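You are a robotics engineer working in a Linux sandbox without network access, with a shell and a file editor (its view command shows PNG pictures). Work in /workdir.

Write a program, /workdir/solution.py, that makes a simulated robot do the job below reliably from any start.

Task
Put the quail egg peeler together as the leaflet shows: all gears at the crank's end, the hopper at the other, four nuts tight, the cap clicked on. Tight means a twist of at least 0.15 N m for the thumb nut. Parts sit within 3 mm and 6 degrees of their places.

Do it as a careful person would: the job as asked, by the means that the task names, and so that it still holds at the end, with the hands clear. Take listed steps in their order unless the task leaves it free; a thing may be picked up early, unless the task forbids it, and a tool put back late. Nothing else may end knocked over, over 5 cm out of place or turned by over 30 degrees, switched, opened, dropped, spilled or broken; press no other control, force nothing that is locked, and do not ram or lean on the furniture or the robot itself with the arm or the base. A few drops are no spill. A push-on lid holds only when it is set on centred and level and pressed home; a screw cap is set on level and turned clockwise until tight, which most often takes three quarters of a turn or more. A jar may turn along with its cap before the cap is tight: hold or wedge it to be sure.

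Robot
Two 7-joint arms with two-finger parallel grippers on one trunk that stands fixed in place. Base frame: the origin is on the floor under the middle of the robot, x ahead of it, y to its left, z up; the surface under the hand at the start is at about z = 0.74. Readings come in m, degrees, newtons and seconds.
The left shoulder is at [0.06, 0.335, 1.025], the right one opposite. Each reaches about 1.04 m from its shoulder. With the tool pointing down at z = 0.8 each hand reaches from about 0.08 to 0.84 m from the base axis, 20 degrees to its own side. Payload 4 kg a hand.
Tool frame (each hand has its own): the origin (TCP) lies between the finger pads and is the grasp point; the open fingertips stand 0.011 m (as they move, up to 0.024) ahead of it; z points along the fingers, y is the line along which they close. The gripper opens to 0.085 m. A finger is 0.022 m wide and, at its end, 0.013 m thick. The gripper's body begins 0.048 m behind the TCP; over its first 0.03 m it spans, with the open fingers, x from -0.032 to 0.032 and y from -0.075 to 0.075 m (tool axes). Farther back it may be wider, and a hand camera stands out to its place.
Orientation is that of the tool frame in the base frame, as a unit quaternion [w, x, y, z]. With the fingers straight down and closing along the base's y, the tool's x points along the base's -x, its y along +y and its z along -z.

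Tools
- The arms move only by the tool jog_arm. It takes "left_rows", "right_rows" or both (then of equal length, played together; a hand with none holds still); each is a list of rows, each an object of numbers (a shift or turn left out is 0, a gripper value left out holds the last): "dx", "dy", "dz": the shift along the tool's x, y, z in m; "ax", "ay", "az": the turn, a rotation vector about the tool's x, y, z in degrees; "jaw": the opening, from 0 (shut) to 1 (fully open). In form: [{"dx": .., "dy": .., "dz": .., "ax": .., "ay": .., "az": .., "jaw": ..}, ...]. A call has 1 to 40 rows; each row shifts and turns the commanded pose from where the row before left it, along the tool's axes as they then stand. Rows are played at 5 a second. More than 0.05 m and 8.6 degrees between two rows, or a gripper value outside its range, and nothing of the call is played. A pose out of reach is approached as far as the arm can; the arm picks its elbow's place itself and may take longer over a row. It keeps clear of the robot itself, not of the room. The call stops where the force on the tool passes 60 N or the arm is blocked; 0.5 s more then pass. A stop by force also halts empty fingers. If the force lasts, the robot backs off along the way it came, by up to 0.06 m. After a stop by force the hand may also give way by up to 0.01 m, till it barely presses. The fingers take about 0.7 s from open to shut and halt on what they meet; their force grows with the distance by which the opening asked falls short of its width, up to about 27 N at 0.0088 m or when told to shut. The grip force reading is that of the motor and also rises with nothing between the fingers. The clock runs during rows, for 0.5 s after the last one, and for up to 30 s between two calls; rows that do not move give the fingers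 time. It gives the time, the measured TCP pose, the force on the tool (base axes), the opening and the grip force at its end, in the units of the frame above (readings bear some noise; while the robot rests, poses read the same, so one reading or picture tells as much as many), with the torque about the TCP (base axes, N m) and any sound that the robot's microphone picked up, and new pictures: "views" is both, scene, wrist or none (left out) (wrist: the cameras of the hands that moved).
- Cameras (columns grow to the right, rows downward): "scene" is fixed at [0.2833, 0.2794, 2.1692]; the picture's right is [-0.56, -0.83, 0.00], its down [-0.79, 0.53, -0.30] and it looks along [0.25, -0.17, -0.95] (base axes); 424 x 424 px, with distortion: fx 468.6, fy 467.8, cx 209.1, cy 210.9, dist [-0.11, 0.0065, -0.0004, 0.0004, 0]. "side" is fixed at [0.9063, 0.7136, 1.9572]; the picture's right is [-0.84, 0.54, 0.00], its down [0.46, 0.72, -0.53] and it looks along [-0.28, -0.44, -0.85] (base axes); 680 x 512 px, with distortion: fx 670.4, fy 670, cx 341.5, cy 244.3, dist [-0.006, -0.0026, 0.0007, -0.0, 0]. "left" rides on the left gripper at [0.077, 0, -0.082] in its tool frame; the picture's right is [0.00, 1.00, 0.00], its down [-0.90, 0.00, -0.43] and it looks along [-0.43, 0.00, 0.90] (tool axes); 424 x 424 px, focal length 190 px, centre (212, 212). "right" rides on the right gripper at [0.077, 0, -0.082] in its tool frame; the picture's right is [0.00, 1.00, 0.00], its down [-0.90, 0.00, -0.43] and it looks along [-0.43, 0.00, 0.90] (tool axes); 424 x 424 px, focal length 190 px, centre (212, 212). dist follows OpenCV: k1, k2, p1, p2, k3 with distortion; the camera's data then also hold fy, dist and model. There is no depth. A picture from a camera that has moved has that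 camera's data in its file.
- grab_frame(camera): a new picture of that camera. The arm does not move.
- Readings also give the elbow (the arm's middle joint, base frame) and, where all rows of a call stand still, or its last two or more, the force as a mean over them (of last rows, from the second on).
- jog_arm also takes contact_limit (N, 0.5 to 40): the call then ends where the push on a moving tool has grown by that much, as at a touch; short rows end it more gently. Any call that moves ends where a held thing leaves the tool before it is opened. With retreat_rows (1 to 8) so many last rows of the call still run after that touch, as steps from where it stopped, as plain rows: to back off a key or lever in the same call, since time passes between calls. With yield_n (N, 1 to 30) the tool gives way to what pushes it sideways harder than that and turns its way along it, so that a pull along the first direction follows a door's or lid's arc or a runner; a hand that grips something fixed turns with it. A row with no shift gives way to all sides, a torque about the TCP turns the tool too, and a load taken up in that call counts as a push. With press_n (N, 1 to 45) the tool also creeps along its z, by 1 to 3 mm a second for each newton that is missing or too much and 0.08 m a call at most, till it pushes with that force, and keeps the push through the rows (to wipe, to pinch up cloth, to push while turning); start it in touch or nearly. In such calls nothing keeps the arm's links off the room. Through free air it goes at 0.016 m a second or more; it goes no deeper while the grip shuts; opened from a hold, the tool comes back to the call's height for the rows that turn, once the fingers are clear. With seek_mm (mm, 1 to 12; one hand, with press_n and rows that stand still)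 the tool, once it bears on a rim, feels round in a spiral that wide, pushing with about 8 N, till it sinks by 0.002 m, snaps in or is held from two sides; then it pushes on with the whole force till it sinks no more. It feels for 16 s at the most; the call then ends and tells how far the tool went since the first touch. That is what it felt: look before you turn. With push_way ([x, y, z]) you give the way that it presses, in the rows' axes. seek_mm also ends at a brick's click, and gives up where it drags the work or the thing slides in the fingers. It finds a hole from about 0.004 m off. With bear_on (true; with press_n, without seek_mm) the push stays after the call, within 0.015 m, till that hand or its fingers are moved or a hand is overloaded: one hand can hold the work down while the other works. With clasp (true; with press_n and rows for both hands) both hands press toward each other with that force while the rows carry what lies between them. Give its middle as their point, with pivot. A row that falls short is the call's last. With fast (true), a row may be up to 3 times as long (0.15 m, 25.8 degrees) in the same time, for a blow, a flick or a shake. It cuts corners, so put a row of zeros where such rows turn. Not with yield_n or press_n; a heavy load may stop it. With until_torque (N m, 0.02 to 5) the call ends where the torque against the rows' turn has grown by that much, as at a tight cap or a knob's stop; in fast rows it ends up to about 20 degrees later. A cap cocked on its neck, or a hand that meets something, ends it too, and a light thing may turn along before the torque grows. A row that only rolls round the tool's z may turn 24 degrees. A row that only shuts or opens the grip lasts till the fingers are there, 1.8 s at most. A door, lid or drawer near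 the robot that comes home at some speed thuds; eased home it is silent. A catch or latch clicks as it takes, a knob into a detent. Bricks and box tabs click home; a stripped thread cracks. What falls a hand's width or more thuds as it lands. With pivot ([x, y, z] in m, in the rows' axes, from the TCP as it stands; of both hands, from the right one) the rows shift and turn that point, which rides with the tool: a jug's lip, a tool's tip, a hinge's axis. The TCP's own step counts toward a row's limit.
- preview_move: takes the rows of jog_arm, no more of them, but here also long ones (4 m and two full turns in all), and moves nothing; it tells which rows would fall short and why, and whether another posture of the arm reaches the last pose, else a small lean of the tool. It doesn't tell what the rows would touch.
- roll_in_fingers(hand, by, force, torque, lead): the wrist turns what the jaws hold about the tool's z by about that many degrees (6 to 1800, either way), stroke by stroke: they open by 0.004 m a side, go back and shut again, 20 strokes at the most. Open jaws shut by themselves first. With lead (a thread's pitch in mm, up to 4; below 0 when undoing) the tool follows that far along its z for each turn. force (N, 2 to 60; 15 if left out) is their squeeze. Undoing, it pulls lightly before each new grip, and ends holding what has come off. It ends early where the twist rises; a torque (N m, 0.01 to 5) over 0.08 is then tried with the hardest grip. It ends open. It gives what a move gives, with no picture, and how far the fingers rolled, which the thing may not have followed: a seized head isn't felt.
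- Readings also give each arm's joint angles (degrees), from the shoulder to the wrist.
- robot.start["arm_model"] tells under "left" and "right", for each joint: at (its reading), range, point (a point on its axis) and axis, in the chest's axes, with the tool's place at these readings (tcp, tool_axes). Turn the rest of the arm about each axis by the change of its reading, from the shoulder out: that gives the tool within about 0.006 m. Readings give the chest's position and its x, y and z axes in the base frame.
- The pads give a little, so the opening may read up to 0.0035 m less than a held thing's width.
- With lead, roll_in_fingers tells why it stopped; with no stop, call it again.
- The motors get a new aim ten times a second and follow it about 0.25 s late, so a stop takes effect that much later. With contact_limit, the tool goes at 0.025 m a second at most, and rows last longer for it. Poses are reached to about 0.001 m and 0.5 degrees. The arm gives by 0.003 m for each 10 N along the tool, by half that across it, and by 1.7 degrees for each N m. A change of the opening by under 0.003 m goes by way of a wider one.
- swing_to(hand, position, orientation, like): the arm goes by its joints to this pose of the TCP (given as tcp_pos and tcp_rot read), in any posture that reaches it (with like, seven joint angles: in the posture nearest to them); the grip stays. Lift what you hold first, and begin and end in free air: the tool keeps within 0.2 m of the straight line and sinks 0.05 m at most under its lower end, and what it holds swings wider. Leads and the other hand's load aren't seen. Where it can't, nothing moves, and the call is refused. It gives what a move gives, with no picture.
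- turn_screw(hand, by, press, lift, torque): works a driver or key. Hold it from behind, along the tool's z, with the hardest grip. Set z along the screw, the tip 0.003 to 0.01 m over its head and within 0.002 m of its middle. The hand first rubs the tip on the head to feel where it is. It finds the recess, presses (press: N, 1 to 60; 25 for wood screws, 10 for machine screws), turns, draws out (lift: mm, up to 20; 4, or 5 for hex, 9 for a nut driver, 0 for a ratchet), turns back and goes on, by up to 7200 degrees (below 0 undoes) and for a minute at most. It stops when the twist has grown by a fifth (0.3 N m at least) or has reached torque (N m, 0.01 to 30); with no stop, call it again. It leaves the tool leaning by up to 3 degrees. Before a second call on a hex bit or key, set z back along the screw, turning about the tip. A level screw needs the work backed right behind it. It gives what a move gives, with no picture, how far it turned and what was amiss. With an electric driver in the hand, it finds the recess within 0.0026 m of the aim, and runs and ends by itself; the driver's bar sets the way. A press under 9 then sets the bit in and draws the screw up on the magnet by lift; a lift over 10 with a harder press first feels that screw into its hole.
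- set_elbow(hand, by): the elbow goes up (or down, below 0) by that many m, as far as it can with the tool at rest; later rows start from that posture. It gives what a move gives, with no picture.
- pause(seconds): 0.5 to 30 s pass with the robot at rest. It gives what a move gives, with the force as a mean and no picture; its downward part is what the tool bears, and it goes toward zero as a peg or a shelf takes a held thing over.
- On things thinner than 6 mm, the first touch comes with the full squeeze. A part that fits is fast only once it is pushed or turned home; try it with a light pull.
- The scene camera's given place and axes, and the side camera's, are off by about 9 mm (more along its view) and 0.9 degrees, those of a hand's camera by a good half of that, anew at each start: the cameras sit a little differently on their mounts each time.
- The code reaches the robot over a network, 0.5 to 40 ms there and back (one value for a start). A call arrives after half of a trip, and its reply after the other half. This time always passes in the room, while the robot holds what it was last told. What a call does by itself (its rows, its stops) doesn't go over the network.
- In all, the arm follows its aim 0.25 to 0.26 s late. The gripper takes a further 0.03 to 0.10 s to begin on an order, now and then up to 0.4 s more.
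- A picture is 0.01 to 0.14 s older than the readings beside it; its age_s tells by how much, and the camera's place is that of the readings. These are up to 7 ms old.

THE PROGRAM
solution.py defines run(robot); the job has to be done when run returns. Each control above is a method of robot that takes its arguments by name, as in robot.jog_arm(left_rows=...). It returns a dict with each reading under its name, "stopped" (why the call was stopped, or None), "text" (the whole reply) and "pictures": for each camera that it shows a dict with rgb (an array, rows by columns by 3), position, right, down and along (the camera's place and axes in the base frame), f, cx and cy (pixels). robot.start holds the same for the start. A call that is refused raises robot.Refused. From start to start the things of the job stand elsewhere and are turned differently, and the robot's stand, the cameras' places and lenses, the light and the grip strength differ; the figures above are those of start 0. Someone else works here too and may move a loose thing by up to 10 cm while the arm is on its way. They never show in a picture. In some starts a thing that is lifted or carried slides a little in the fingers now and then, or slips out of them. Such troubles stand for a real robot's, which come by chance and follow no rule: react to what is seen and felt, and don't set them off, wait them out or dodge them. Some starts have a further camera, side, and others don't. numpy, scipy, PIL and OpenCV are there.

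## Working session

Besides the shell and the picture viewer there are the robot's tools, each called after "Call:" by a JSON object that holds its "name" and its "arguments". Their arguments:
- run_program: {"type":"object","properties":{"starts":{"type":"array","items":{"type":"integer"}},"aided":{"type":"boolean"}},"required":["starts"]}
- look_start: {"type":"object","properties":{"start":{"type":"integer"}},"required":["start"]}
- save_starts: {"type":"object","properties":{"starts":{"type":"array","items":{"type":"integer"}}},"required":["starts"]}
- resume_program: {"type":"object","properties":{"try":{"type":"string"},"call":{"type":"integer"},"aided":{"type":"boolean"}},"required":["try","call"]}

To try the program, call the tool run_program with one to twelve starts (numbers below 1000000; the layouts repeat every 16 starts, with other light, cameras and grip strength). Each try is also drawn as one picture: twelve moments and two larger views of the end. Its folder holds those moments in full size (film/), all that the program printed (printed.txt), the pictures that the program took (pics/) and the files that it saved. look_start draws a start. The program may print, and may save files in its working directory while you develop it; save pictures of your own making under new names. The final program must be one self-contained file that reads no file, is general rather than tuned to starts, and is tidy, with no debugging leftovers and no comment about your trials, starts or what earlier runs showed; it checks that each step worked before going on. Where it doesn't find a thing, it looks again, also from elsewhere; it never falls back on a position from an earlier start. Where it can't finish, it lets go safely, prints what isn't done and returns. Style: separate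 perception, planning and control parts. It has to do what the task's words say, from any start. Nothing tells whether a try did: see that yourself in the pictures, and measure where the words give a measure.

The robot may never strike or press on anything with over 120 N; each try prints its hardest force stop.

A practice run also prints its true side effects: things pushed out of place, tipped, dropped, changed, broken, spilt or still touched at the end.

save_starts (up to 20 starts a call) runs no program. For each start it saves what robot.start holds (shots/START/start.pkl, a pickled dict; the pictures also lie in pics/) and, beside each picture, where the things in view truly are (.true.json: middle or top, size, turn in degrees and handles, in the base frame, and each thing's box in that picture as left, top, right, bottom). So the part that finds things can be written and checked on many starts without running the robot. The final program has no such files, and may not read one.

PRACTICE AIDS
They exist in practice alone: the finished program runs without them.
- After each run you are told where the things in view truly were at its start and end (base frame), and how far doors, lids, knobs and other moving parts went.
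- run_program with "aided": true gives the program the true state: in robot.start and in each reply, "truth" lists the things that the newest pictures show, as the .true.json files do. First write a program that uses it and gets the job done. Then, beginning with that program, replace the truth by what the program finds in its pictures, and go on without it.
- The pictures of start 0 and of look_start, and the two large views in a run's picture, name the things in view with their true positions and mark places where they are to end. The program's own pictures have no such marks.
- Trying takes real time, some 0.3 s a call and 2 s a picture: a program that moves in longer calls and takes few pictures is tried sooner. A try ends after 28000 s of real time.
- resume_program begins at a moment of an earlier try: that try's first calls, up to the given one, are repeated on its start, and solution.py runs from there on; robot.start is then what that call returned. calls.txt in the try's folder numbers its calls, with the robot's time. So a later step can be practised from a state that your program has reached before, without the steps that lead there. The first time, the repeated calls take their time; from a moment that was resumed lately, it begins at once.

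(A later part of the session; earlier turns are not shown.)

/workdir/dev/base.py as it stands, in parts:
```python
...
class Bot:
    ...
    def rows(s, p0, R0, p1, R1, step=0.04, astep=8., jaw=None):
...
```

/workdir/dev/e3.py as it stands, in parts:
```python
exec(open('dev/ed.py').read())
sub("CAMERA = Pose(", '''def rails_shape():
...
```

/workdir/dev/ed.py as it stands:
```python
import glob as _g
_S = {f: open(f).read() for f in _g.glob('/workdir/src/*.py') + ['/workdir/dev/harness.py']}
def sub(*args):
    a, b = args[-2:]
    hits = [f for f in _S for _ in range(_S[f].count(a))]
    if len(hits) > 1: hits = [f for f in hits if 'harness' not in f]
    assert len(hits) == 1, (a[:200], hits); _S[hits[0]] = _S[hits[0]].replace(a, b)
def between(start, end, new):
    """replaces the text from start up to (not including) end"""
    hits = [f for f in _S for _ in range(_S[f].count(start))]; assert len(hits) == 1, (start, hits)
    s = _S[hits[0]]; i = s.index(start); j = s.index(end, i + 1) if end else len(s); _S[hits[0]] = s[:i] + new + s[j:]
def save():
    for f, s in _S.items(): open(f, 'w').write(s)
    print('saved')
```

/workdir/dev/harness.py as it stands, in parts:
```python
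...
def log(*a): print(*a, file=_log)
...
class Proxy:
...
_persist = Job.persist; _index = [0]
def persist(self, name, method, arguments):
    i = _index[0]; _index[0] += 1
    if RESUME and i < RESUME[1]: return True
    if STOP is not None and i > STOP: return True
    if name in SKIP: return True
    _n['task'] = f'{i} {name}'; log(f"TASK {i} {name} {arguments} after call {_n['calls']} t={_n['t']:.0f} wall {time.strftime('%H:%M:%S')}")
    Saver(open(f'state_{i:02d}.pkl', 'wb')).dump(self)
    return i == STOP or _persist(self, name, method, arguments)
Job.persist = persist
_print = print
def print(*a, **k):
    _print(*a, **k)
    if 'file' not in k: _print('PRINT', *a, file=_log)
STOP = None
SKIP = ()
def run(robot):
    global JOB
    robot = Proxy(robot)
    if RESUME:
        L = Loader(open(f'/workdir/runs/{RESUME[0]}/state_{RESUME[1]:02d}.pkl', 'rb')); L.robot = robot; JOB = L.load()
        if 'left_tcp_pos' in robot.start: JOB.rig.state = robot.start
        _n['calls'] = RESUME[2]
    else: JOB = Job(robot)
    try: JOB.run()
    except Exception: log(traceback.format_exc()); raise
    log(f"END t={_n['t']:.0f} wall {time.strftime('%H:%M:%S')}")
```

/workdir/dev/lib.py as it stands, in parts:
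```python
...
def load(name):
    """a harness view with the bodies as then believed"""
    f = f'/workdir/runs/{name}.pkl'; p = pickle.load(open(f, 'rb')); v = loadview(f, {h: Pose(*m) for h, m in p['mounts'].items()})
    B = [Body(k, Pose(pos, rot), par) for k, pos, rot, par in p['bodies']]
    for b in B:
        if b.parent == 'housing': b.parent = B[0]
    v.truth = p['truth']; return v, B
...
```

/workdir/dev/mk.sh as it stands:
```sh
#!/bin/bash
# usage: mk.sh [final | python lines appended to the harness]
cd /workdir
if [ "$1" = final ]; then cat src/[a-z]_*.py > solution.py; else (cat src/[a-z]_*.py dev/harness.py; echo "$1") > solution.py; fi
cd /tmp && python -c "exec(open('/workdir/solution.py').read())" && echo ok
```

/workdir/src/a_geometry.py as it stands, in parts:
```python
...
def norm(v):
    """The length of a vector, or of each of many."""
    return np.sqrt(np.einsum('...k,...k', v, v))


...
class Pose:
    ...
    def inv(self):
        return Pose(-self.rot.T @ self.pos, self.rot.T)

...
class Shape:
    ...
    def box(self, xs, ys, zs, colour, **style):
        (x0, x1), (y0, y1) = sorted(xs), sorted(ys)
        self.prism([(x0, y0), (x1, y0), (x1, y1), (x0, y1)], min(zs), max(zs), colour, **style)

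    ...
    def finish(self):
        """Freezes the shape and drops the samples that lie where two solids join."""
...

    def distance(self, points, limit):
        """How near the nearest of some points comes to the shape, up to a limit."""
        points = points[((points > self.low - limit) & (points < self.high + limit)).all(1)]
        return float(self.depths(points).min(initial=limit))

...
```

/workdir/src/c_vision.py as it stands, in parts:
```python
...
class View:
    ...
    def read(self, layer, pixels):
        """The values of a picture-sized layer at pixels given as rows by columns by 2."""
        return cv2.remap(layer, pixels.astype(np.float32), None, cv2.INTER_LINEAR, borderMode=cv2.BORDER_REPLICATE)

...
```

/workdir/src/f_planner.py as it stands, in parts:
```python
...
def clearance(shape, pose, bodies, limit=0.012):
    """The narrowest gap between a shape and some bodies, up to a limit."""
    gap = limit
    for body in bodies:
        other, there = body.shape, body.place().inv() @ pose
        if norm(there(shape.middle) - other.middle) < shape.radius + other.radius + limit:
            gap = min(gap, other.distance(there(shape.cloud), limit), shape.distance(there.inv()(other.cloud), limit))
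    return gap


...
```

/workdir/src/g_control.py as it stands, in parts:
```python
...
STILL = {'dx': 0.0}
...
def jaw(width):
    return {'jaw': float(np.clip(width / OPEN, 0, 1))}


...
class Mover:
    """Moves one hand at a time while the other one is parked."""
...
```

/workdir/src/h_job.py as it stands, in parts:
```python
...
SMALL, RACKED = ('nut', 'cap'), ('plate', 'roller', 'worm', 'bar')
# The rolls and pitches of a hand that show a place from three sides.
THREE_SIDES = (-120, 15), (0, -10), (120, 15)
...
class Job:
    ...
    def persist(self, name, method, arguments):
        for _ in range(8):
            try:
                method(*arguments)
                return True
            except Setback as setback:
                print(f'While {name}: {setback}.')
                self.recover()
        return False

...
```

```bash
cd /workdir && sed -i 's/LAST/_LAST/g' dev/t25.py && OMP_NUM_THREADS=1 python -m cProfile -o /tmp/p.prof dev/t25.py 023_start76/v070 1 nut plate | cut -c1-250 && python -c "
import pstats; pstats.Stats('/tmp/p.prof').sort_stats('cumtime').print_stats('workdir',16)" | cut -c1-150 | tail -20
```

```text
nut 90 [503.0, 360.0] [l cost 11 gc 2.9 w 23 tilts 15 55 -> [600.0, -210.0] 20 z 8.0] 25s
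nut 47 [656.0, -34.0] [r cost 6 gc 2.5 w 23 tilts 2 25 -> [660.0, -30.0] 20 z 0.0] 13s
nut 180 [450.0, 300.0] [l cost 17 gc 7.2 w 23 tilts 15 55 -> [602.0, -173.0] 110 z 9.3] [r cost 10 gc 4.0 w 23 tilts 39 31 -> [690.0, 180.0] 20 z 1.3] 18s
plate 90 [600.0, -243.0] [l cost 8 gc 0.0 w 12 tilts 45 45 -> [540.0, 450.0] 0 z 8.0] 4s
plate 90 [507.0, 450.0] [l cost 40 gc 27.0 w 66 tilts 21 69 -> [692.0, -39.0] 90 z 0.0] [r cost 8 gc 0.0 w 12 tilts 45 45 -> [690.0, 90.0] 0 z 0.0] 11s

   ncalls  tottime  percall  cumtime  percall filename:lineno(function)
        7    0.001    0.000   71.490   10.213 /workdir/src/f_planner.py:281(righting)
       61    0.004    0.000   69.422    1.138 /workdir/src/f_planner.py:291(<genexpr>)
    11896    2.681    0.000   53.509    0.004 /workdir/src/f_planner.py:97(clearance)
       52    0.396    0.008   42.522    0.818 /workdir/src/f_planner.py:162(transfer)
     4606    0.092    0.000   37.421    0.008 /workdir/src/f_planner.py:133(crowding)
   128044    8.784    0.000   29.539    0.000 /workdir/src/a_geometry.py:237(distance)
      217    0.044    0.000   29.444    0.136 /workdir/src/f_planner.py:250(spots)
    12459    0.377    0.000   27.766    0.002 /workdir/src/f_planner.py:257(placed)
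    11397    0.100    0.000   16.445    0.001 /workdir/src/f_planner.py:270(<genexpr>)
   128144    4.780    0.000   13.485    0.000 /workdir/src/a_geometry.py:232(depths)
     5125    0.063    0.000   12.915    0.003 /workdir/src/f_planner.py:271(<genexpr>)
     1681    0.021    0.000   10.181    0.006 /workdir/src/f_planner.py:183(<lambda>)
    37391    2.868    0.000    9.479    0.000 /workdir/src/d_search.py:310(beyond)
   419692    8.959    0.000    9.103    0.000 /workdir/src/a_geometry.py:92(__call__)
   342427    3.188    0.000    6.485    0.000 /workdir/src/a_geometry.py:27(norm)
   429373    4.287    0.000    5.915    0.000 /workdir/src/a_geometry.py:89(__matmul__)
```

```bash
cd /workdir && cat > /tmp/e4.py <<'E'
exec(open('dev/ed.py').read())
sub("""        if norm(there(shape.middle) - other.middle) < shape.radius + other.radius + limit:
""", """        if other.near(there(shape.middle), shape.radius + limit) and shape.near(there.inv()(other.middle), other.radius + limit):
""")
sub("""    def distance(self, points, limit):""", """    def near(self, point, reach):
        \"\"\"Whether a point lies within reach of the shape's bounding box.\"\"\"
        return norm(point - point.clip(self.low, self.high)) < reach

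    def distance(self, points, limit):""")
sub("""STOP = None
SKIP = ()
""", """STOP = None
SKIP = ()
DROPS = []
START = int(os.getcwd().split('start')[-1]) if 'start' in os.getcwd() else 0
_rng = np.random.default_rng(START); _play = Mover.play
def play(self, rows, **options):
    if self.load and self.load.kind in DROPS and len(rows) > 14 and not options:
        DROPS.remove(self.load.kind); i = int(_rng.integers(6, 12)); log('PRINT test drop', self.load.kind, 'row', i)
        return _play(self, rows[:i] + [dict(rows[i], **jaw(self.width + 0.012)), rows[i + 1], rows[i + 2], jaw(0), STILL, STILL, STILL])
    return _play(self, rows, **options)
Mover.play = play
""")
sub("""    return i == STOP or _persist(self, name, method, arguments)
""", """    if DROPPING:
        try: ok = _persist(self, name, method, arguments)
        except Exception: log('PRINT', traceback.format_exc()); ok = False
        if not ok: print('FAILED', name); self.finish(); self.mover.load = None; self.lost = None
        return True
    return i == STOP or _persist(self, name, method, arguments)
DROPPING = False
""")
sub("for _ in range(8):\n            try:\n                method", "for _ in range(TRIES):\n            try:\n                method")
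sub("# The rolls and pitches of a hand that show", "TRIES = 8  # for each task\n# The rolls and pitches of a hand that show")
save()
E
python /tmp/e4.py; grep -n "getcwd" dev/harness.py; head -3 runs/024_start81/printed.txt; ls runs/024_start81 | grep -v pkl
```

```text
saved
102:START = int(os.getcwd().split('start')[-1]) if 'start' in os.getcwd() else 0
While fitting the nut: the fingers met something before they were round the nut.
The peeler is put together.
calls.txt
film
film.png
log.txt
pics
printed.txt
solution.py
```

```bash
cd /workdir && cat > /tmp/e5.py <<'E'
exec(open('dev/ed.py').read())
sub("""START = int(os.getcwd().split('start')[-1]) if 'start' in os.getcwd() else 0
_rng = np.random.default_rng(START); _play""", """CHANCES = {}
_play""")
sub("""    global JOB
    robot = Proxy(robot)
""", """    global JOB, _rng, DROPPING
    robot = Proxy(robot); _rng = np.random.default_rng(int(next(iter(robot.start['pictures'].values()))['rgb'].sum()) if robot.start.get('pictures') else 0)
    DROPS.extend(k.strip() for k, p in CHANCES.items() if _rng.random() < p); DROPPING = bool(CHANCES); log('drops', DROPS)
""")
save()
E
python /tmp/e5.py; dev/mk.sh "SKIP = ('running a nut down', 'tightening a nut'); TRIES = 4
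CHANCES = {'basket': .25, 'plate': .5, 'roller': .35, 'worm': .35, 'bar': .6, 'nut': .7, 'nut ': .5, 'hood': .6, 'hopper': .6, 'gear': .6, 'crank': .6, 'cap': .7}"; cp -r src dev/src_025
```

```text
saved
ok
```

Call:
{"name": "run_program", "arguments": {"starts": [96,98,99,100,101,103,104,107], "aided": true}}

```text
start 96: the program ran to its end; ended at 1786 s after 691 calls; force stops 0; side effects: ep hopper on the floor; picture: runs/025_start96/film.png
truly, at the start (base frame, m): peeler housing middle [0.623, 0.045, 0.806], turned -112.0 degrees; shell basket middle [0.583, 0.376, 0.765], turned -90.0 degrees; bearing plate middle [0.778, -0.189, 0.781], turned -89.0 degrees; clamp bar middle [0.542, -0.256, 0.76], turned -89.0 degrees; bearing plate middle [0.781, -0.313, 0.781], turned -89.0 degrees; clamp bar middle [0.586, -0.255, 0.76], turned -89.0 degrees; rubber roller middle [0.632, -0.257, 0.766], turned -89.0 degrees; rubber roller middle [0.678, -0.256, 0.766], turned -89.0 degrees; feed worm middle [0.724, -0.255, 0.766], turned -89.0 degrees; peeler hood middle [0.725, 0.376, 0.782], turned -90.0 degrees; egg hopper middle [0.74, 0.245, 0.771], turned -90.0 degrees; crown gear middle [0.64, 0.245, 0.772], turned -90.0 degrees; crank middle [0.462, 0.405, 0.767], turned -45.0 degrees; thumb nut middle [0.454, -0.09, 0.747], turned 12.0 degrees; thumb nut middle [0.474, -0.246, 0.755], turned -160.0 degrees; thumb nut middle [0.495, -0.287, 0.755], turned -89.0 degrees
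truly, at the end (base frame, m): peeler housing middle [0.558, 0.015, 0.806], turned -113.0 degrees; shell basket middle [0.564, 0.029, 0.767], turned -113.0 degrees; bearing plate middle [0.598, 0.107, 0.783], turned 157.0 degrees; clamp bar middle [0.598, 0.107, 0.82], turned -23.0 degrees; bearing plate middle [0.531, -0.05, 0.783], turned -23.0 degrees; clamp bar middle [0.53, -0.05, 0.82], turned -23.0 degrees; rubber roller middle [0.537, 0.036, 0.798], turned -113.0 degrees; rubber roller middle [0.588, 0.015, 0.798], turned -113.0 degrees; feed worm middle [0.563, 0.025, 0.806], turned -113.0 degrees; peeler hood middle [0.563, 0.028, 0.822], turned -113.0 degrees; egg hopper middle [0.187, 0.031, 0.069], turned -151.0 degrees; crown gear middle [0.515, -0.085, 0.824], turned -83.0 degrees; crank middle [0.505, -0.109, 0.867], turned -113.0 degrees; thumb nut middle [0.659, 0.08, 0.837], turned 32.0 degrees; thumb nut middle [0.534, 0.133, 0.837], turned -125.0 degrees; thumb nut middle [0.593, -0.076, 0.837], turned -70.0 degrees
While fitting the bar: the bar has left the fingers.
While fitting the nut: the nut has left the fingers.
While fitting the hopper: the hopper has left the fingers.
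While fitting the hopper: no hopper is seen.
While fitting the hopper: no hopper is seen.
While fitting the hopper: no hopper is seen.
FAILED fitting the hopper
While fitting the gear: the gear has left the fingers.
While fitting the gear: the gear is not where it was.
While fitting the cap: the cap has left the fingers.
Not seen in place: nut, nut, nut, nut

start 98: the program ran to its end; ended at 1508 s after 568 calls; force stops 0; side effects: none; picture: runs/025_start98/film.png
truly, at the start (base frame, m): peeler housing middle [0.634, 0.149, 0.806], turned 27.0 degrees; shell basket middle [0.583, 0.476, 0.765], turned -90.0 degrees; bearing plate middle [0.773, -0.077, 0.781], turned -90.0 degrees; clamp bar middle [0.535, -0.137, 0.76], turned -90.0 degrees; bearing plate middle [0.771, -0.201, 0.781], turned -90.0 degrees; clamp bar middle [0.579, -0.137, 0.76], turned -90.0 degrees; rubber roller middle [0.624, -0.141, 0.766], turned -90.0 degrees; rubber roller middle [0.67, -0.141, 0.766], turned -90.0 degrees; feed worm middle [0.716, -0.141, 0.766], turned -90.0 degrees; peeler hood middle [0.725, 0.476, 0.782], turned -90.0 degrees; egg hopper middle [0.74, 0.345, 0.771], turned -90.0 degrees; crown gear middle [0.643, 0.331, 0.772], turned 101.0 degrees; crank middle [0.476, 0.496, 0.767], turned -84.0 degrees; thumb nut middle [0.446, -0.005, 0.747], turned -128.0 degrees; thumb nut middle [0.487, -0.106, 0.755], turned -90.0 degrees; thumb nut middle [0.482, -0.154, 0.755], turned -101.0 degrees
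truly, at the end (base frame, m): peeler housing middle [0.573, 0.124, 0.806], turned 28.0 degrees; shell basket middle [0.56, 0.116, 0.767], turned -153.0 degrees; bearing plate middle [0.635, 0.156, 0.783], turned -62.0 degrees; clamp bar middle [0.636, 0.156, 0.82], turned -62.0 degrees; bearing plate middle [0.484, 0.077, 0.783], turned -62.0 degrees; clamp bar middle [0.485, 0.077, 0.82], turned -62.0 degrees; rubber roller middle [0.552, 0.142, 0.798], turned 28.0 degrees; rubber roller middle [0.577, 0.095, 0.798], turned 28.0 degrees; feed worm middle [0.565, 0.119, 0.806], turned 28.0 degrees; peeler hood middle [0.56, 0.116, 0.822], turned 28.0 degrees; egg hopper middle [0.525, 0.097, 0.863], turned -123.0 degrees; crown gear middle [0.67, 0.175, 0.824], turned 78.0 degrees; crank middle [0.692, 0.186, 0.867], turned 28.0 degrees; thumb nut middle [0.459, -0.009, 0.751], turned -141.0 degrees; thumb nut middle [0.604, 0.216, 0.837], turned -50.0 degrees; thumb nut middle [0.667, 0.096, 0.837], turned -72.0 degrees
While fitting the roller: the roller has left the fingers.
While fitting the bar: the bar has left the fingers.
While fitting the nut: the nut has left the fingers.
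While fitting the nut: the nut has left the fingers.
While fitting the nut: the nut has left the fingers.
While fitting the nut: the nut has left the fingers.
While fitting the nut: the fingers met something before they were round the nut.
While fitting the nut: the fingers met something before they were round the nut.
While fitting the nut: the fingers met something before they were round the nut.
FAILED fitting the nut
While fitting the hood: the hood has left the fingers.
While fitting the cap: the fingers did not close on the cap as planned.
While fitting the cap: the cap has left the fingers.
Not seen in place: nut, nut, nut

start 99: the program ran to its end; ended at 4335 s after 1412 calls; force stops 0; side effects: ep hood was dropped, not set down; ep plate was dropped, not set down; ep bar was dropped, not set down; ep basket was dropped, not set down; picture: runs/025_start99/film.png
truly, at the start (base frame, m): peeler housing middle [0.597, 0.089, 0.806], turned -90.0 degrees; shell basket middle [0.525, 0.422, 0.765], turned -88.0 degrees; bearing plate middle [0.72, -0.131, 0.781], turned -90.0 degrees; clamp bar middle [0.483, -0.193, 0.76], turned -90.0 degrees; bearing plate middle [0.72, -0.255, 0.781], turned -90.0 degrees; clamp bar middle [0.527, -0.193, 0.76], turned -90.0 degrees; rubber roller middle [0.573, -0.196, 0.766], turned -90.0 degrees; rubber roller middle [0.619, -0.196, 0.766], turned -90.0 degrees; feed worm middle [0.665, -0.196, 0.766], turned -90.0 degrees; peeler hood middle [0.663, 0.443, 0.782], turned 85.0 degrees; egg hopper middle [0.686, 0.296, 0.771], turned -88.0 degrees; crown gear middle [0.608, 0.266, 0.772], turned -24.0 degrees; crank middle [0.421, 0.37, 0.767], turned -37.0 degrees; thumb nut middle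 [0.423, -0.019, 0.747], turned -145.0 degrees; thumb nut middle [0.387, -0.149, 0.747], turned 35.0 degrees; thumb nut middle [0.413, -0.202, 0.755], turned 6.0 degrees
truly, at the end (base frame, m): peeler housing middle [0.546, 0.073, 0.806], turned -89.0 degrees; shell basket middle [0.544, 0.09, 0.767], turned -89.0 degrees; bearing plate middle [0.661, -0.023, 0.75], turned -146.0 degrees; clamp bar middle [0.546, 0.003, 0.823], turned 1.0 degrees; bearing plate middle [0.546, 0.003, 0.783], turned -179.0 degrees; clamp bar middle [0.545, 0.173, 0.802], turned 1.0 degrees; rubber roller middle [0.518, 0.083, 0.79], turned -89.0 degrees; rubber roller middle [0.565, 0.082, 0.787], turned -84.0 degrees; feed worm middle [0.541, 0.085, 0.798], turned -86.0 degrees; peeler hood middle [0.547, 0.089, 0.822], turned -89.0 degrees; egg hopper middle [0.547, 0.128, 0.863], turned -31.0 degrees; crown gear middle [0.771, 0.174, 0.762], turned 70.0 degrees; crank middle [0.137, -0.071, 0.055], turned 38.0 degrees; thumb nut middle [0.615, 0.004, 0.837], turned -160.0 degrees; thumb nut middle [0.479, 0.002, 0.837], turned 36.0 degrees; thumb nut middle [0.613, 0.174, 0.837], turned -66.0 degrees
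While fitting the basket: the basket has left the fingers.
While fitting the plate: the plate has left the fingers.
While fitting the plate: there is no way to take the plate to its place.
While fitting the plate: there is no way to take the plate to its place.
While fitting the plate: there is no way to take the plate to its place.
While fitting the plate: there is no way to take the plate to its place.
FAILED fitting the plate
While fitting the roller: the roller does not sit in its place.
While fitting the roller: the roller cannot be fitted as it lies in the fingers.
While fitting the roller: the roller cannot be fitted as it lies in the fingers.
While fitting the roller: the roller cannot be fitted as it lies in the fingers.
FAILED fitting the roller
While fitting the worm: the worm does not sit in its place.
While fitting the worm: there is no way to take the worm to its place.
While fitting the worm: no worm is seen.
While fitting the worm: no worm is seen.
FAILED fitting the worm
While fitting the bar: the bar has left the fingers.
While fitting the bar: the bar does not sit in its place.
While fitting the bar: the fingers did not close on the bar as planned.
While fitting the bar: no bar is seen.
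While fitting the bar: no bar is seen.
FAILED fitting the bar
While fitting the nut: the nut has left the fingers.
While fitting the nut: the nut has left the fingers.
While fitting the hood: the hood has left the fingers.
While fitting the hopper: the hopper is not where it was.
While fitting the gear: the gear is not where it was.
While fitting the gear: no gear is seen.
While fitting the gear: no gear is seen.
While fitting the gear: no gear is seen.
FAILED fitting the gear
While fitting the crank: the crank has left the fingers.
While fitting the crank: no crank is seen.
While fitting the crank: no crank is seen.
While fitting the crank: no crank is seen.
FAILED fitting the crank
Not seen in place: bar, nut, nut, nut, nut

start 100: the program ran to its end; ended at 2354 s after 775 calls; force stops 0; side effects: none; picture: runs/025_start100/film.png
truly, at the start (base frame, m): peeler housing middle [0.68, 0.041, 0.806], turned -76.0 degrees; shell basket middle [0.598, 0.378, 0.765], turned -92.0 degrees; bearing plate middle [0.77, -0.181, 0.781], turned -90.0 degrees; clamp bar middle [0.533, -0.243, 0.76], turned -90.0 degrees; bearing plate middle [0.77, -0.305, 0.781], turned -90.0 degrees; clamp bar middle [0.577, -0.243, 0.76], turned -90.0 degrees; rubber roller middle [0.622, -0.246, 0.766], turned -90.0 degrees; rubber roller middle [0.668, -0.246, 0.766], turned -90.0 degrees; feed worm middle [0.714, -0.246, 0.766], turned -90.0 degrees; peeler hood middle [0.74, 0.374, 0.782], turned -92.0 degrees; egg hopper middle [0.751, 0.243, 0.771], turned -92.0 degrees; crown gear middle [0.651, 0.245, 0.772], turned -92.0 degrees; crank middle [0.487, 0.34, 0.767], turned -64.0 degrees; thumb nut middle [0.455, -0.049, 0.747], turned -19.0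 degrees; thumb nut middle [0.462, -0.207, 0.755], turned -33.0 degrees; thumb nut middle [0.444, -0.291, 0.747], turned -55.0 degrees
truly, at the end (base frame, m): peeler housing middle [0.589, 0.033, 0.806], turned -77.0 degrees; shell basket middle [0.586, 0.047, 0.767], turned -77.0 degrees; bearing plate middle [0.566, 0.13, 0.783], turned -167.0 degrees; clamp bar middle [0.604, -0.036, 0.82], turned -167.0 degrees; bearing plate middle [0.605, -0.036, 0.783], turned -167.0 degrees; clamp bar middle [0.566, 0.131, 0.82], turned 13.0 degrees; rubber roller middle [0.613, 0.049, 0.798], turned -77.0 degrees; rubber roller middle [0.56, 0.037, 0.798], turned -77.0 degrees; feed worm middle [0.586, 0.043, 0.806], turned -77.0 degrees; peeler hood middle [0.779, 0.126, 0.77], turned -85.0 degrees; egg hopper middle [0.751, 0.243, 0.771], turned -92.0 degrees; crown gear middle [0.61, -0.005, 0.83], turned -110.0 degrees; crank middle [0.62, -0.098, 0.818], turned -76.0 degrees; thumb nut middle [0.671, -0.02, 0.837], turned -3.0 degrees; thumb nut middle [0.539, -0.051, 0.837], turned -15.0 degrees; thumb nut middle [0.632, 0.146, 0.837], turned -6.0 degrees
While fitting the worm: the worm has left the fingers.
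While fitting the nut: the nut has left the fingers.
While fitting the hood: the hood has left the fingers.
While fitting the hood: no hood is seen.
While fitting the hood: no hood is seen.
While fitting the hood: no hood is seen.
FAILED fitting the hood
FAILED fitting the hopper
While fitting the gear: the gear has left the fingers.
While fitting the gear: no gear is seen.
While fitting the gear: no gear is seen.
While fitting the gear: no gear is seen.
FAILED fitting the gear
Not seen in place: nut, nut, nut, nut, crank

start 101: the program ran to its end; ended at 4610 s after 1559 calls; force stops 0; side effects: none; picture: runs/025_start101/film.png
truly, at the start (base frame, m): peeler housing middle [0.661, 0.099, 0.806], turned -81.0 degrees; shell basket middle [0.572, 0.429, 0.765], turned -91.0 degrees; bearing plate middle [0.768, -0.151, 0.781], turned -91.0 degrees; clamp bar middle [0.529, -0.207, 0.76], turned -91.0 degrees; bearing plate middle [0.765, -0.275, 0.781], turned -91.0 degrees; clamp bar middle [0.573, -0.208, 0.76], turned -91.0 degrees; rubber roller middle [0.619, -0.212, 0.766], turned -91.0 degrees; rubber roller middle [0.665, -0.213, 0.766], turned -91.0 degrees; feed worm middle [0.711, -0.214, 0.766], turned -91.0 degrees; peeler hood middle [0.714, 0.426, 0.782], turned -91.0 degrees; egg hopper middle [0.727, 0.295, 0.771], turned -91.0 degrees; crown gear middle [0.642, 0.287, 0.772], turned -11.0 degrees; crank middle [0.473, 0.395, 0.767], turned 34.0 degrees; thumb nut middle [0.469, 0.041, 0.747], turned -113.0 degrees; thumb nut middle [0.481, -0.152, 0.755], turned 168.0 degrees; thumb nut middle [0.487, -0.195, 0.755], turned -145.0 degrees
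truly, at the end (base frame, m): peeler housing middle [0.561, 0.059, 0.806], turned -81.0 degrees; shell basket middle [0.558, 0.073, 0.767], turned -81.0 degrees; bearing plate middle [0.572, -0.01, 0.783], turned 10.0 degrees; clamp bar middle [0.544, 0.158, 0.82], turned -171.0 degrees; bearing plate middle [0.544, 0.158, 0.783], turned 9.0 degrees; clamp bar middle [0.692, 0.119, 0.744], turned 90.0 degrees; rubber roller middle [0.586, 0.072, 0.798], turned -80.0 degrees; rubber roller middle [0.531, 0.067, 0.798], turned -80.0 degrees; feed worm middle [0.568, 0.062, 0.807], turned -66.0 degrees; peeler hood middle [0.74, 0.23, 0.775], turned -16.0 degrees; egg hopper middle [0.723, 0.361, 0.771], turned -75.0 degrees; crown gear middle [0.579, -0.048, 0.824], turned -59.0 degrees; crank middle [0.582, -0.074, 0.866], turned -81.0 degrees; thumb nut middle [0.639, 0.001, 0.837], turned -97.0 degrees; thumb nut middle [0.505, -0.021, 0.837], turned -180.0 degrees; thumb nut middle [0.611, 0.169, 0.837], turned 164.0 degrees
While fitting the plate: the plate has left the fingers.
While fitting the worm: the worm has left the fingers.
While fitting the worm: the worm has left the fingers.
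While fitting the worm: no worm is seen.
While fitting the worm: no worm is seen.
FAILED fitting the worm
While fitting the bar: the bar does not go into its place.
While fitting the bar: the bar does not go into its place.
While fitting the bar: the bar does not go into its place.
While fitting the bar: the bar does not go into its place.
FAILED fitting the bar
While fitting the nut: the nut has left the fingers.
While fitting the nut: no nut is seen.
While fitting the nut: no nut is seen.
While fitting the nut: no nut is seen.
While fitting the nut: no nut is seen.
FAILED fitting the nut
While fitting the hood: the hood has left the fingers.
While fitting the hood: no hood is seen.
While fitting the hood: no hood is seen.
While fitting the hood: no hood is seen.
FAILED fitting the hood
FAILED fitting the hopper
While fitting the gear: the gear has left the fingers.
While fitting the cap: the cap has left the fingers.
While fitting the cap: no cap is seen.
While fitting the cap: no cap is seen.
While fitting the cap: no cap is seen.
FAILED fitting the cap
Not seen in place: nut, nut, nut

start 103: the program ran to its end; ended at 2389 s after 846 calls; force stops 0; side effects: none; picture: runs/025_start103/film.png
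truly, at the start (base frame, m): peeler housing middle [0.679, -0.06, 0.806], turned -83.0 degrees; shell basket middle [0.571, 0.264, 0.765], turned -89.0 degrees; bearing plate middle [0.77, -0.281, 0.781], turned -90.0 degrees; clamp bar middle [0.533, -0.343, 0.76], turned -90.0 degrees; bearing plate middle [0.77, -0.405, 0.781], turned -90.0 degrees; clamp bar middle [0.577, -0.343, 0.76], turned -90.0 degrees; rubber roller middle [0.623, -0.346, 0.766], turned -90.0 degrees; rubber roller middle [0.669, -0.346, 0.766], turned -90.0 degrees; feed worm middle [0.715, -0.346, 0.766], turned -90.0 degrees; peeler hood middle [0.713, 0.266, 0.782], turned -89.0 degrees; egg hopper middle [0.73, 0.136, 0.771], turned -89.0 degrees; crown gear middle [0.596, 0.135, 0.772], turned -168.0 degrees; crank middle [0.48, 0.24, 0.767], turned 65.0 degrees; thumb nut middle [0.549, -0.208, 0.749], turned 109.0 degrees; thumb nut middle [0.437, -0.236, 0.747], turned 89.0 degrees; thumb nut middle [0.435, -0.362, 0.747], turned 43.0 degrees
truly, at the end (base frame, m): peeler housing middle [0.63, -0.067, 0.806], turned -82.0 degrees; shell basket middle [0.629, -0.052, 0.767], turned -82.0 degrees; bearing plate middle [0.617, 0.032, 0.783], turned 8.0 degrees; clamp bar middle [0.64, -0.137, 0.82], turned 8.0 degrees; bearing plate middle [0.64, -0.136, 0.783], turned -172.0 degrees; clamp bar middle [0.616, 0.032, 0.82], turned 8.0 degrees; rubber roller middle [0.656, -0.053, 0.798], turned -82.0 degrees; rubber roller middle [0.602, -0.06, 0.798], turned -82.0 degrees; feed worm middle [0.63, -0.057, 0.806], turned -82.0 degrees; peeler hood middle [0.628, -0.052, 0.822], turned -82.0 degrees; egg hopper middle [0.623, -0.012, 0.863], turned -111.0 degrees; crown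 gear middle [0.645, -0.175, 0.824], turned 168.0 degrees; crank middle [0.649, -0.201, 0.866], turned -81.0 degrees; thumb nut middle [0.707, -0.127, 0.837], turned 83.0 degrees; thumb nut middle [0.573, -0.146, 0.837], turned 102.0 degrees; thumb nut middle [0.592, -0.045, 0.763], turned 53.0 degrees
While fitting the nut: the nut has left the fingers.
While fitting the nut: no nut is seen.
While fitting the nut: no nut is seen.
While fitting the nut: no nut is seen.
While fitting the nut: no nut is seen.
FAILED fitting the nut
While fitting the cap: the cap has left the fingers.
While fitting the cap: no cap is seen.
While fitting the cap: no cap is seen.
While fitting the cap: no cap is seen.
FAILED fitting the cap
Not seen in place: nut, nut, nut

start 104: the program ran to its end; ended at 2410 s after 923 calls; force stops 0; side effects: none; picture: runs/025_start104/film.png
truly, at the start (base frame, m): peeler housing middle [0.614, 0.141, 0.806], turned 148.0 degrees; shell basket middle [0.552, 0.496, 0.765], turned -127.0 degrees; bearing plate middle [0.77, -0.081, 0.781], turned -90.0 degrees; clamp bar middle [0.533, -0.143, 0.76], turned -90.0 degrees; bearing plate middle [0.77, -0.205, 0.781], turned -90.0 degrees; clamp bar middle [0.577, -0.143, 0.76], turned -90.0 degrees; rubber roller middle [0.623, -0.146, 0.766], turned -90.0 degrees; rubber roller middle [0.669, -0.146, 0.766], turned -90.0 degrees; feed worm middle [0.715, -0.146, 0.766], turned -90.0 degrees; peeler hood middle [0.725, 0.476, 0.782], turned -90.0 degrees; egg hopper middle [0.74, 0.345, 0.771], turned -90.0 degrees; crown gear middle [0.604, 0.329, 0.772], turned 126.0 degrees; crank middle [0.44, 0.417, 0.759], turned -87.0 degrees; thumb nut middle [0.434, -0.009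, 0.747], turned -155.0 degrees; thumb nut middle [0.485, -0.113, 0.755], turned -90.0 degrees; thumb nut middle [0.435, -0.19, 0.747], turned 14.0 degrees
truly, at the end (base frame, m): peeler housing middle [0.541, 0.124, 0.806], turned 149.0 degrees; shell basket middle [0.554, 0.114, 0.767], turned 149.0 degrees; bearing plate middle [0.716, 0.016, 0.751], turned -120.0 degrees; clamp bar middle [0.627, 0.072, 0.803], turned -121.0 degrees; bearing plate middle [0.481, 0.161, 0.783], turned 59.0 degrees; clamp bar middle [0.481, 0.16, 0.823], turned -121.0 degrees; rubber roller middle [0.535, 0.097, 0.787], turned 149.0 degrees; rubber roller middle [0.563, 0.143, 0.787], turned 149.0 degrees; feed worm middle [0.553, 0.119, 0.798], turned 150.0 degrees; peeler hood middle [0.554, 0.116, 0.822], turned 149.0 degrees; egg hopper middle [0.588, 0.094, 0.863], turned -59.0 degrees; crown gear middle [0.448, 0.18, 0.824], turned 139.0 degrees; crank middle [0.426, 0.193, 0.867], turned 150.0 degrees; thumb nut middle [0.446, 0.102, 0.837], turned -152.0 degrees; thumb nut middle [0.516, 0.218, 0.837], turned -63.0 degrees; thumb nut middle [0.662, 0.13, 0.837], turned 23.0 degrees
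While fitting the plate: the plate has left the fingers.
While fitting the plate: there is no way to take the plate to its place.
While fitting the plate: there is no way to take the plate to its place.
While fitting the plate: there is no way to take the plate to its place.
While fitting the plate: there is no way to take the plate to its place.
FAILED fitting the plate
While fitting the roller: the roller does not sit in its place.
While fitting the roller: there is no way to take the roller to its place.
While fitting the roller: there is no way to take the roller to its place.
While fitting the roller: there is no way to take the roller to its place.
FAILED fitting the roller
While fitting the worm: the worm has left the fingers.
While fitting the worm: the worm does not sit in its place.
While fitting the worm: there is no way to take the worm to its place.
While fitting the worm: no worm is seen.
FAILED fitting the worm
While fitting the bar: the bar has left the fingers.
While fitting the bar: the bar does not sit in its place.
While fitting the nut: the nut has left the fingers.
While fitting the nut: the nut has left the fingers.
While fitting the hood: the hood has left the fingers.
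While fitting the hopper: the hopper is not where it was.
While fitting the hopper: the hopper has left the fingers.
While fitting the gear: the gear is not where it was.
Not seen in place: bar, nut, nut, nut, nut

start 107: the program ran to its end; ended at 1796 s after 697 calls; force stops 0; side effects: none; picture: runs/025_start107/film.png
truly, at the start (base frame, m): peeler housing middle [0.587, 0.127, 0.806], turned 158.0 degrees; shell basket middle [0.583, 0.476, 0.765], turned -90.0 degrees; bearing plate middle [0.77, -0.081, 0.781], turned -90.0 degrees; clamp bar middle [0.533, -0.143, 0.76], turned -90.0 degrees; bearing plate middle [0.77, -0.205, 0.781], turned -90.0 degrees; clamp bar middle [0.577, -0.143, 0.76], turned -90.0 degrees; rubber roller middle [0.623, -0.146, 0.766], turned -90.0 degrees; rubber roller middle [0.669, -0.146, 0.766], turned -90.0 degrees; feed worm middle [0.715, -0.146, 0.766], turned -90.0 degrees; peeler hood middle [0.725, 0.476, 0.782], turned -90.0 degrees; egg hopper middle [0.74, 0.345, 0.771], turned -90.0 degrees; crown gear middle [0.615, 0.33, 0.772], turned -162.0 degrees; crank middle [0.456, 0.485, 0.767], turned -179.0 degrees; thumb nut middle [0.451, -0.065, 0.749], turned -29.0 degrees; thumb nut middle [0.451, -0.129, 0.75], turned 140.0 degrees; thumb nut middle [0.485, -0.173, 0.755], turned -90.0 degrees
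truly, at the end (base frame, m): peeler housing middle [0.544, 0.108, 0.806], turned 158.0 degrees; shell basket middle [0.559, 0.102, 0.767], turned -23.0 degrees; bearing plate middle [0.479, 0.135, 0.783], turned -112.0 degrees; clamp bar middle [0.48, 0.134, 0.82], turned -112.0 degrees; bearing plate middle [0.637, 0.07, 0.783], turned -112.0 degrees; clamp bar middle [0.637, 0.07, 0.82], turned -112.0 degrees; rubber roller middle [0.545, 0.079, 0.798], turned 158.0 degrees; rubber roller middle [0.688, -0.125, 0.774], turned -103.0 degrees; feed worm middle [0.715, -0.146, 0.766], turned -90.0 degrees; peeler hood middle [0.557, 0.102, 0.822], turned 158.0 degrees; egg hopper middle [0.594, 0.088, 0.863], turned -112.0 degrees; crown gear middle [0.443, 0.15, 0.824], turned 174.0 degrees; crank middle [0.42, 0.159, 0.867], turned 157.0 degrees; thumb nut middle [0.453, 0.071, 0.837], turned -34.0 degrees; thumb nut middle [0.505, 0.197, 0.837], turned 0.0 degrees; thumb nut middle [0.611, 0.007, 0.837], turned -68.0 degrees
While fitting the roller: the roller has left the fingers.
While fitting the roller: there is no way to take the roller to its place.
While fitting the roller: there is no way to take the roller to its place.
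While fitting the roller: there is no way to take the roller to its place.
While fitting the roller: there is no way to take the roller to its place.
FAILED fitting the roller
While fitting the worm: there is no way to take the worm to its place.
While fitting the worm: there is no way to take the worm to its place.
While fitting the worm: there is no way to take the worm to its place.
While fitting the worm: there is no way to take the worm to its place.
FAILED fitting the worm
While fitting the nut: the nut has left the fingers.
While fitting the nut: the fingers did not close on the nut as planned.
While fitting the hopper: the hopper has left the fingers.
While fitting the crank: the crank has left the fingers.
While fitting the cap: the cap has left the fingers.
Not seen in place: nut, nut, nut, nut
```

```bash
cd /workdir; ls; ls runs | tail -20; wc -l src/*.py; cat dev/mk.sh; cat dev/lg.sh; nproc
```

```text
dev
pics
runs
shots
solution.py
src
start0
v
023_start73
023_start75
023_start76
023_start77
023_start78
023_start79
024_start81
024_start86
024_start90
024_start92
024_start93
024_start95
025_start100
025_start101
025_start103
025_start104
025_start107
025_start96
025_start98
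025_start99
   282 src/a_geometry.py
   183 src/b_shapes.py
   246 src/c_vision.py
   358 src/d_search.py
    66 src/e_reach.py
   336 src/f_planner.py
   215 src/g_control.py
   559 src/h_job.py
  2245 total
#!/bin/bash
# usage: mk.sh [final | python lines appended to the harness]
cd /workdir
if [ "$1" = final ]; then cat src/[a-z]_*.py > solution.py; else (cat src/[a-z]_*.py dev/harness.py; echo "$1") > solution.py; fi
cd /tmp && python -c "exec(open('/workdir/solution.py').read())" && echo ok
#!/bin/bash
# lg.sh run from_task [to_task]: the log without plain moves
awk -v a="$2" -v b="${3:-99}" '/^TASK/{on=($2>=a && $2<=b)} on' /workdir/runs/$1/log.txt | grep -v -E '^   \[[0-9]+\] t=.*\] $' | sed -E 's/ j=\[[^]]*\]//; s/: the force on the tool changed.*/ touch/; s/ lag [0-9.]+//; s/ [0-9.]+s$//; s/-0\.0([],])/0\1/g; s/([[ ])0\.0([],])/\10\2/g; s/, /,/g' | cut -c1-${W:-190}
2
```

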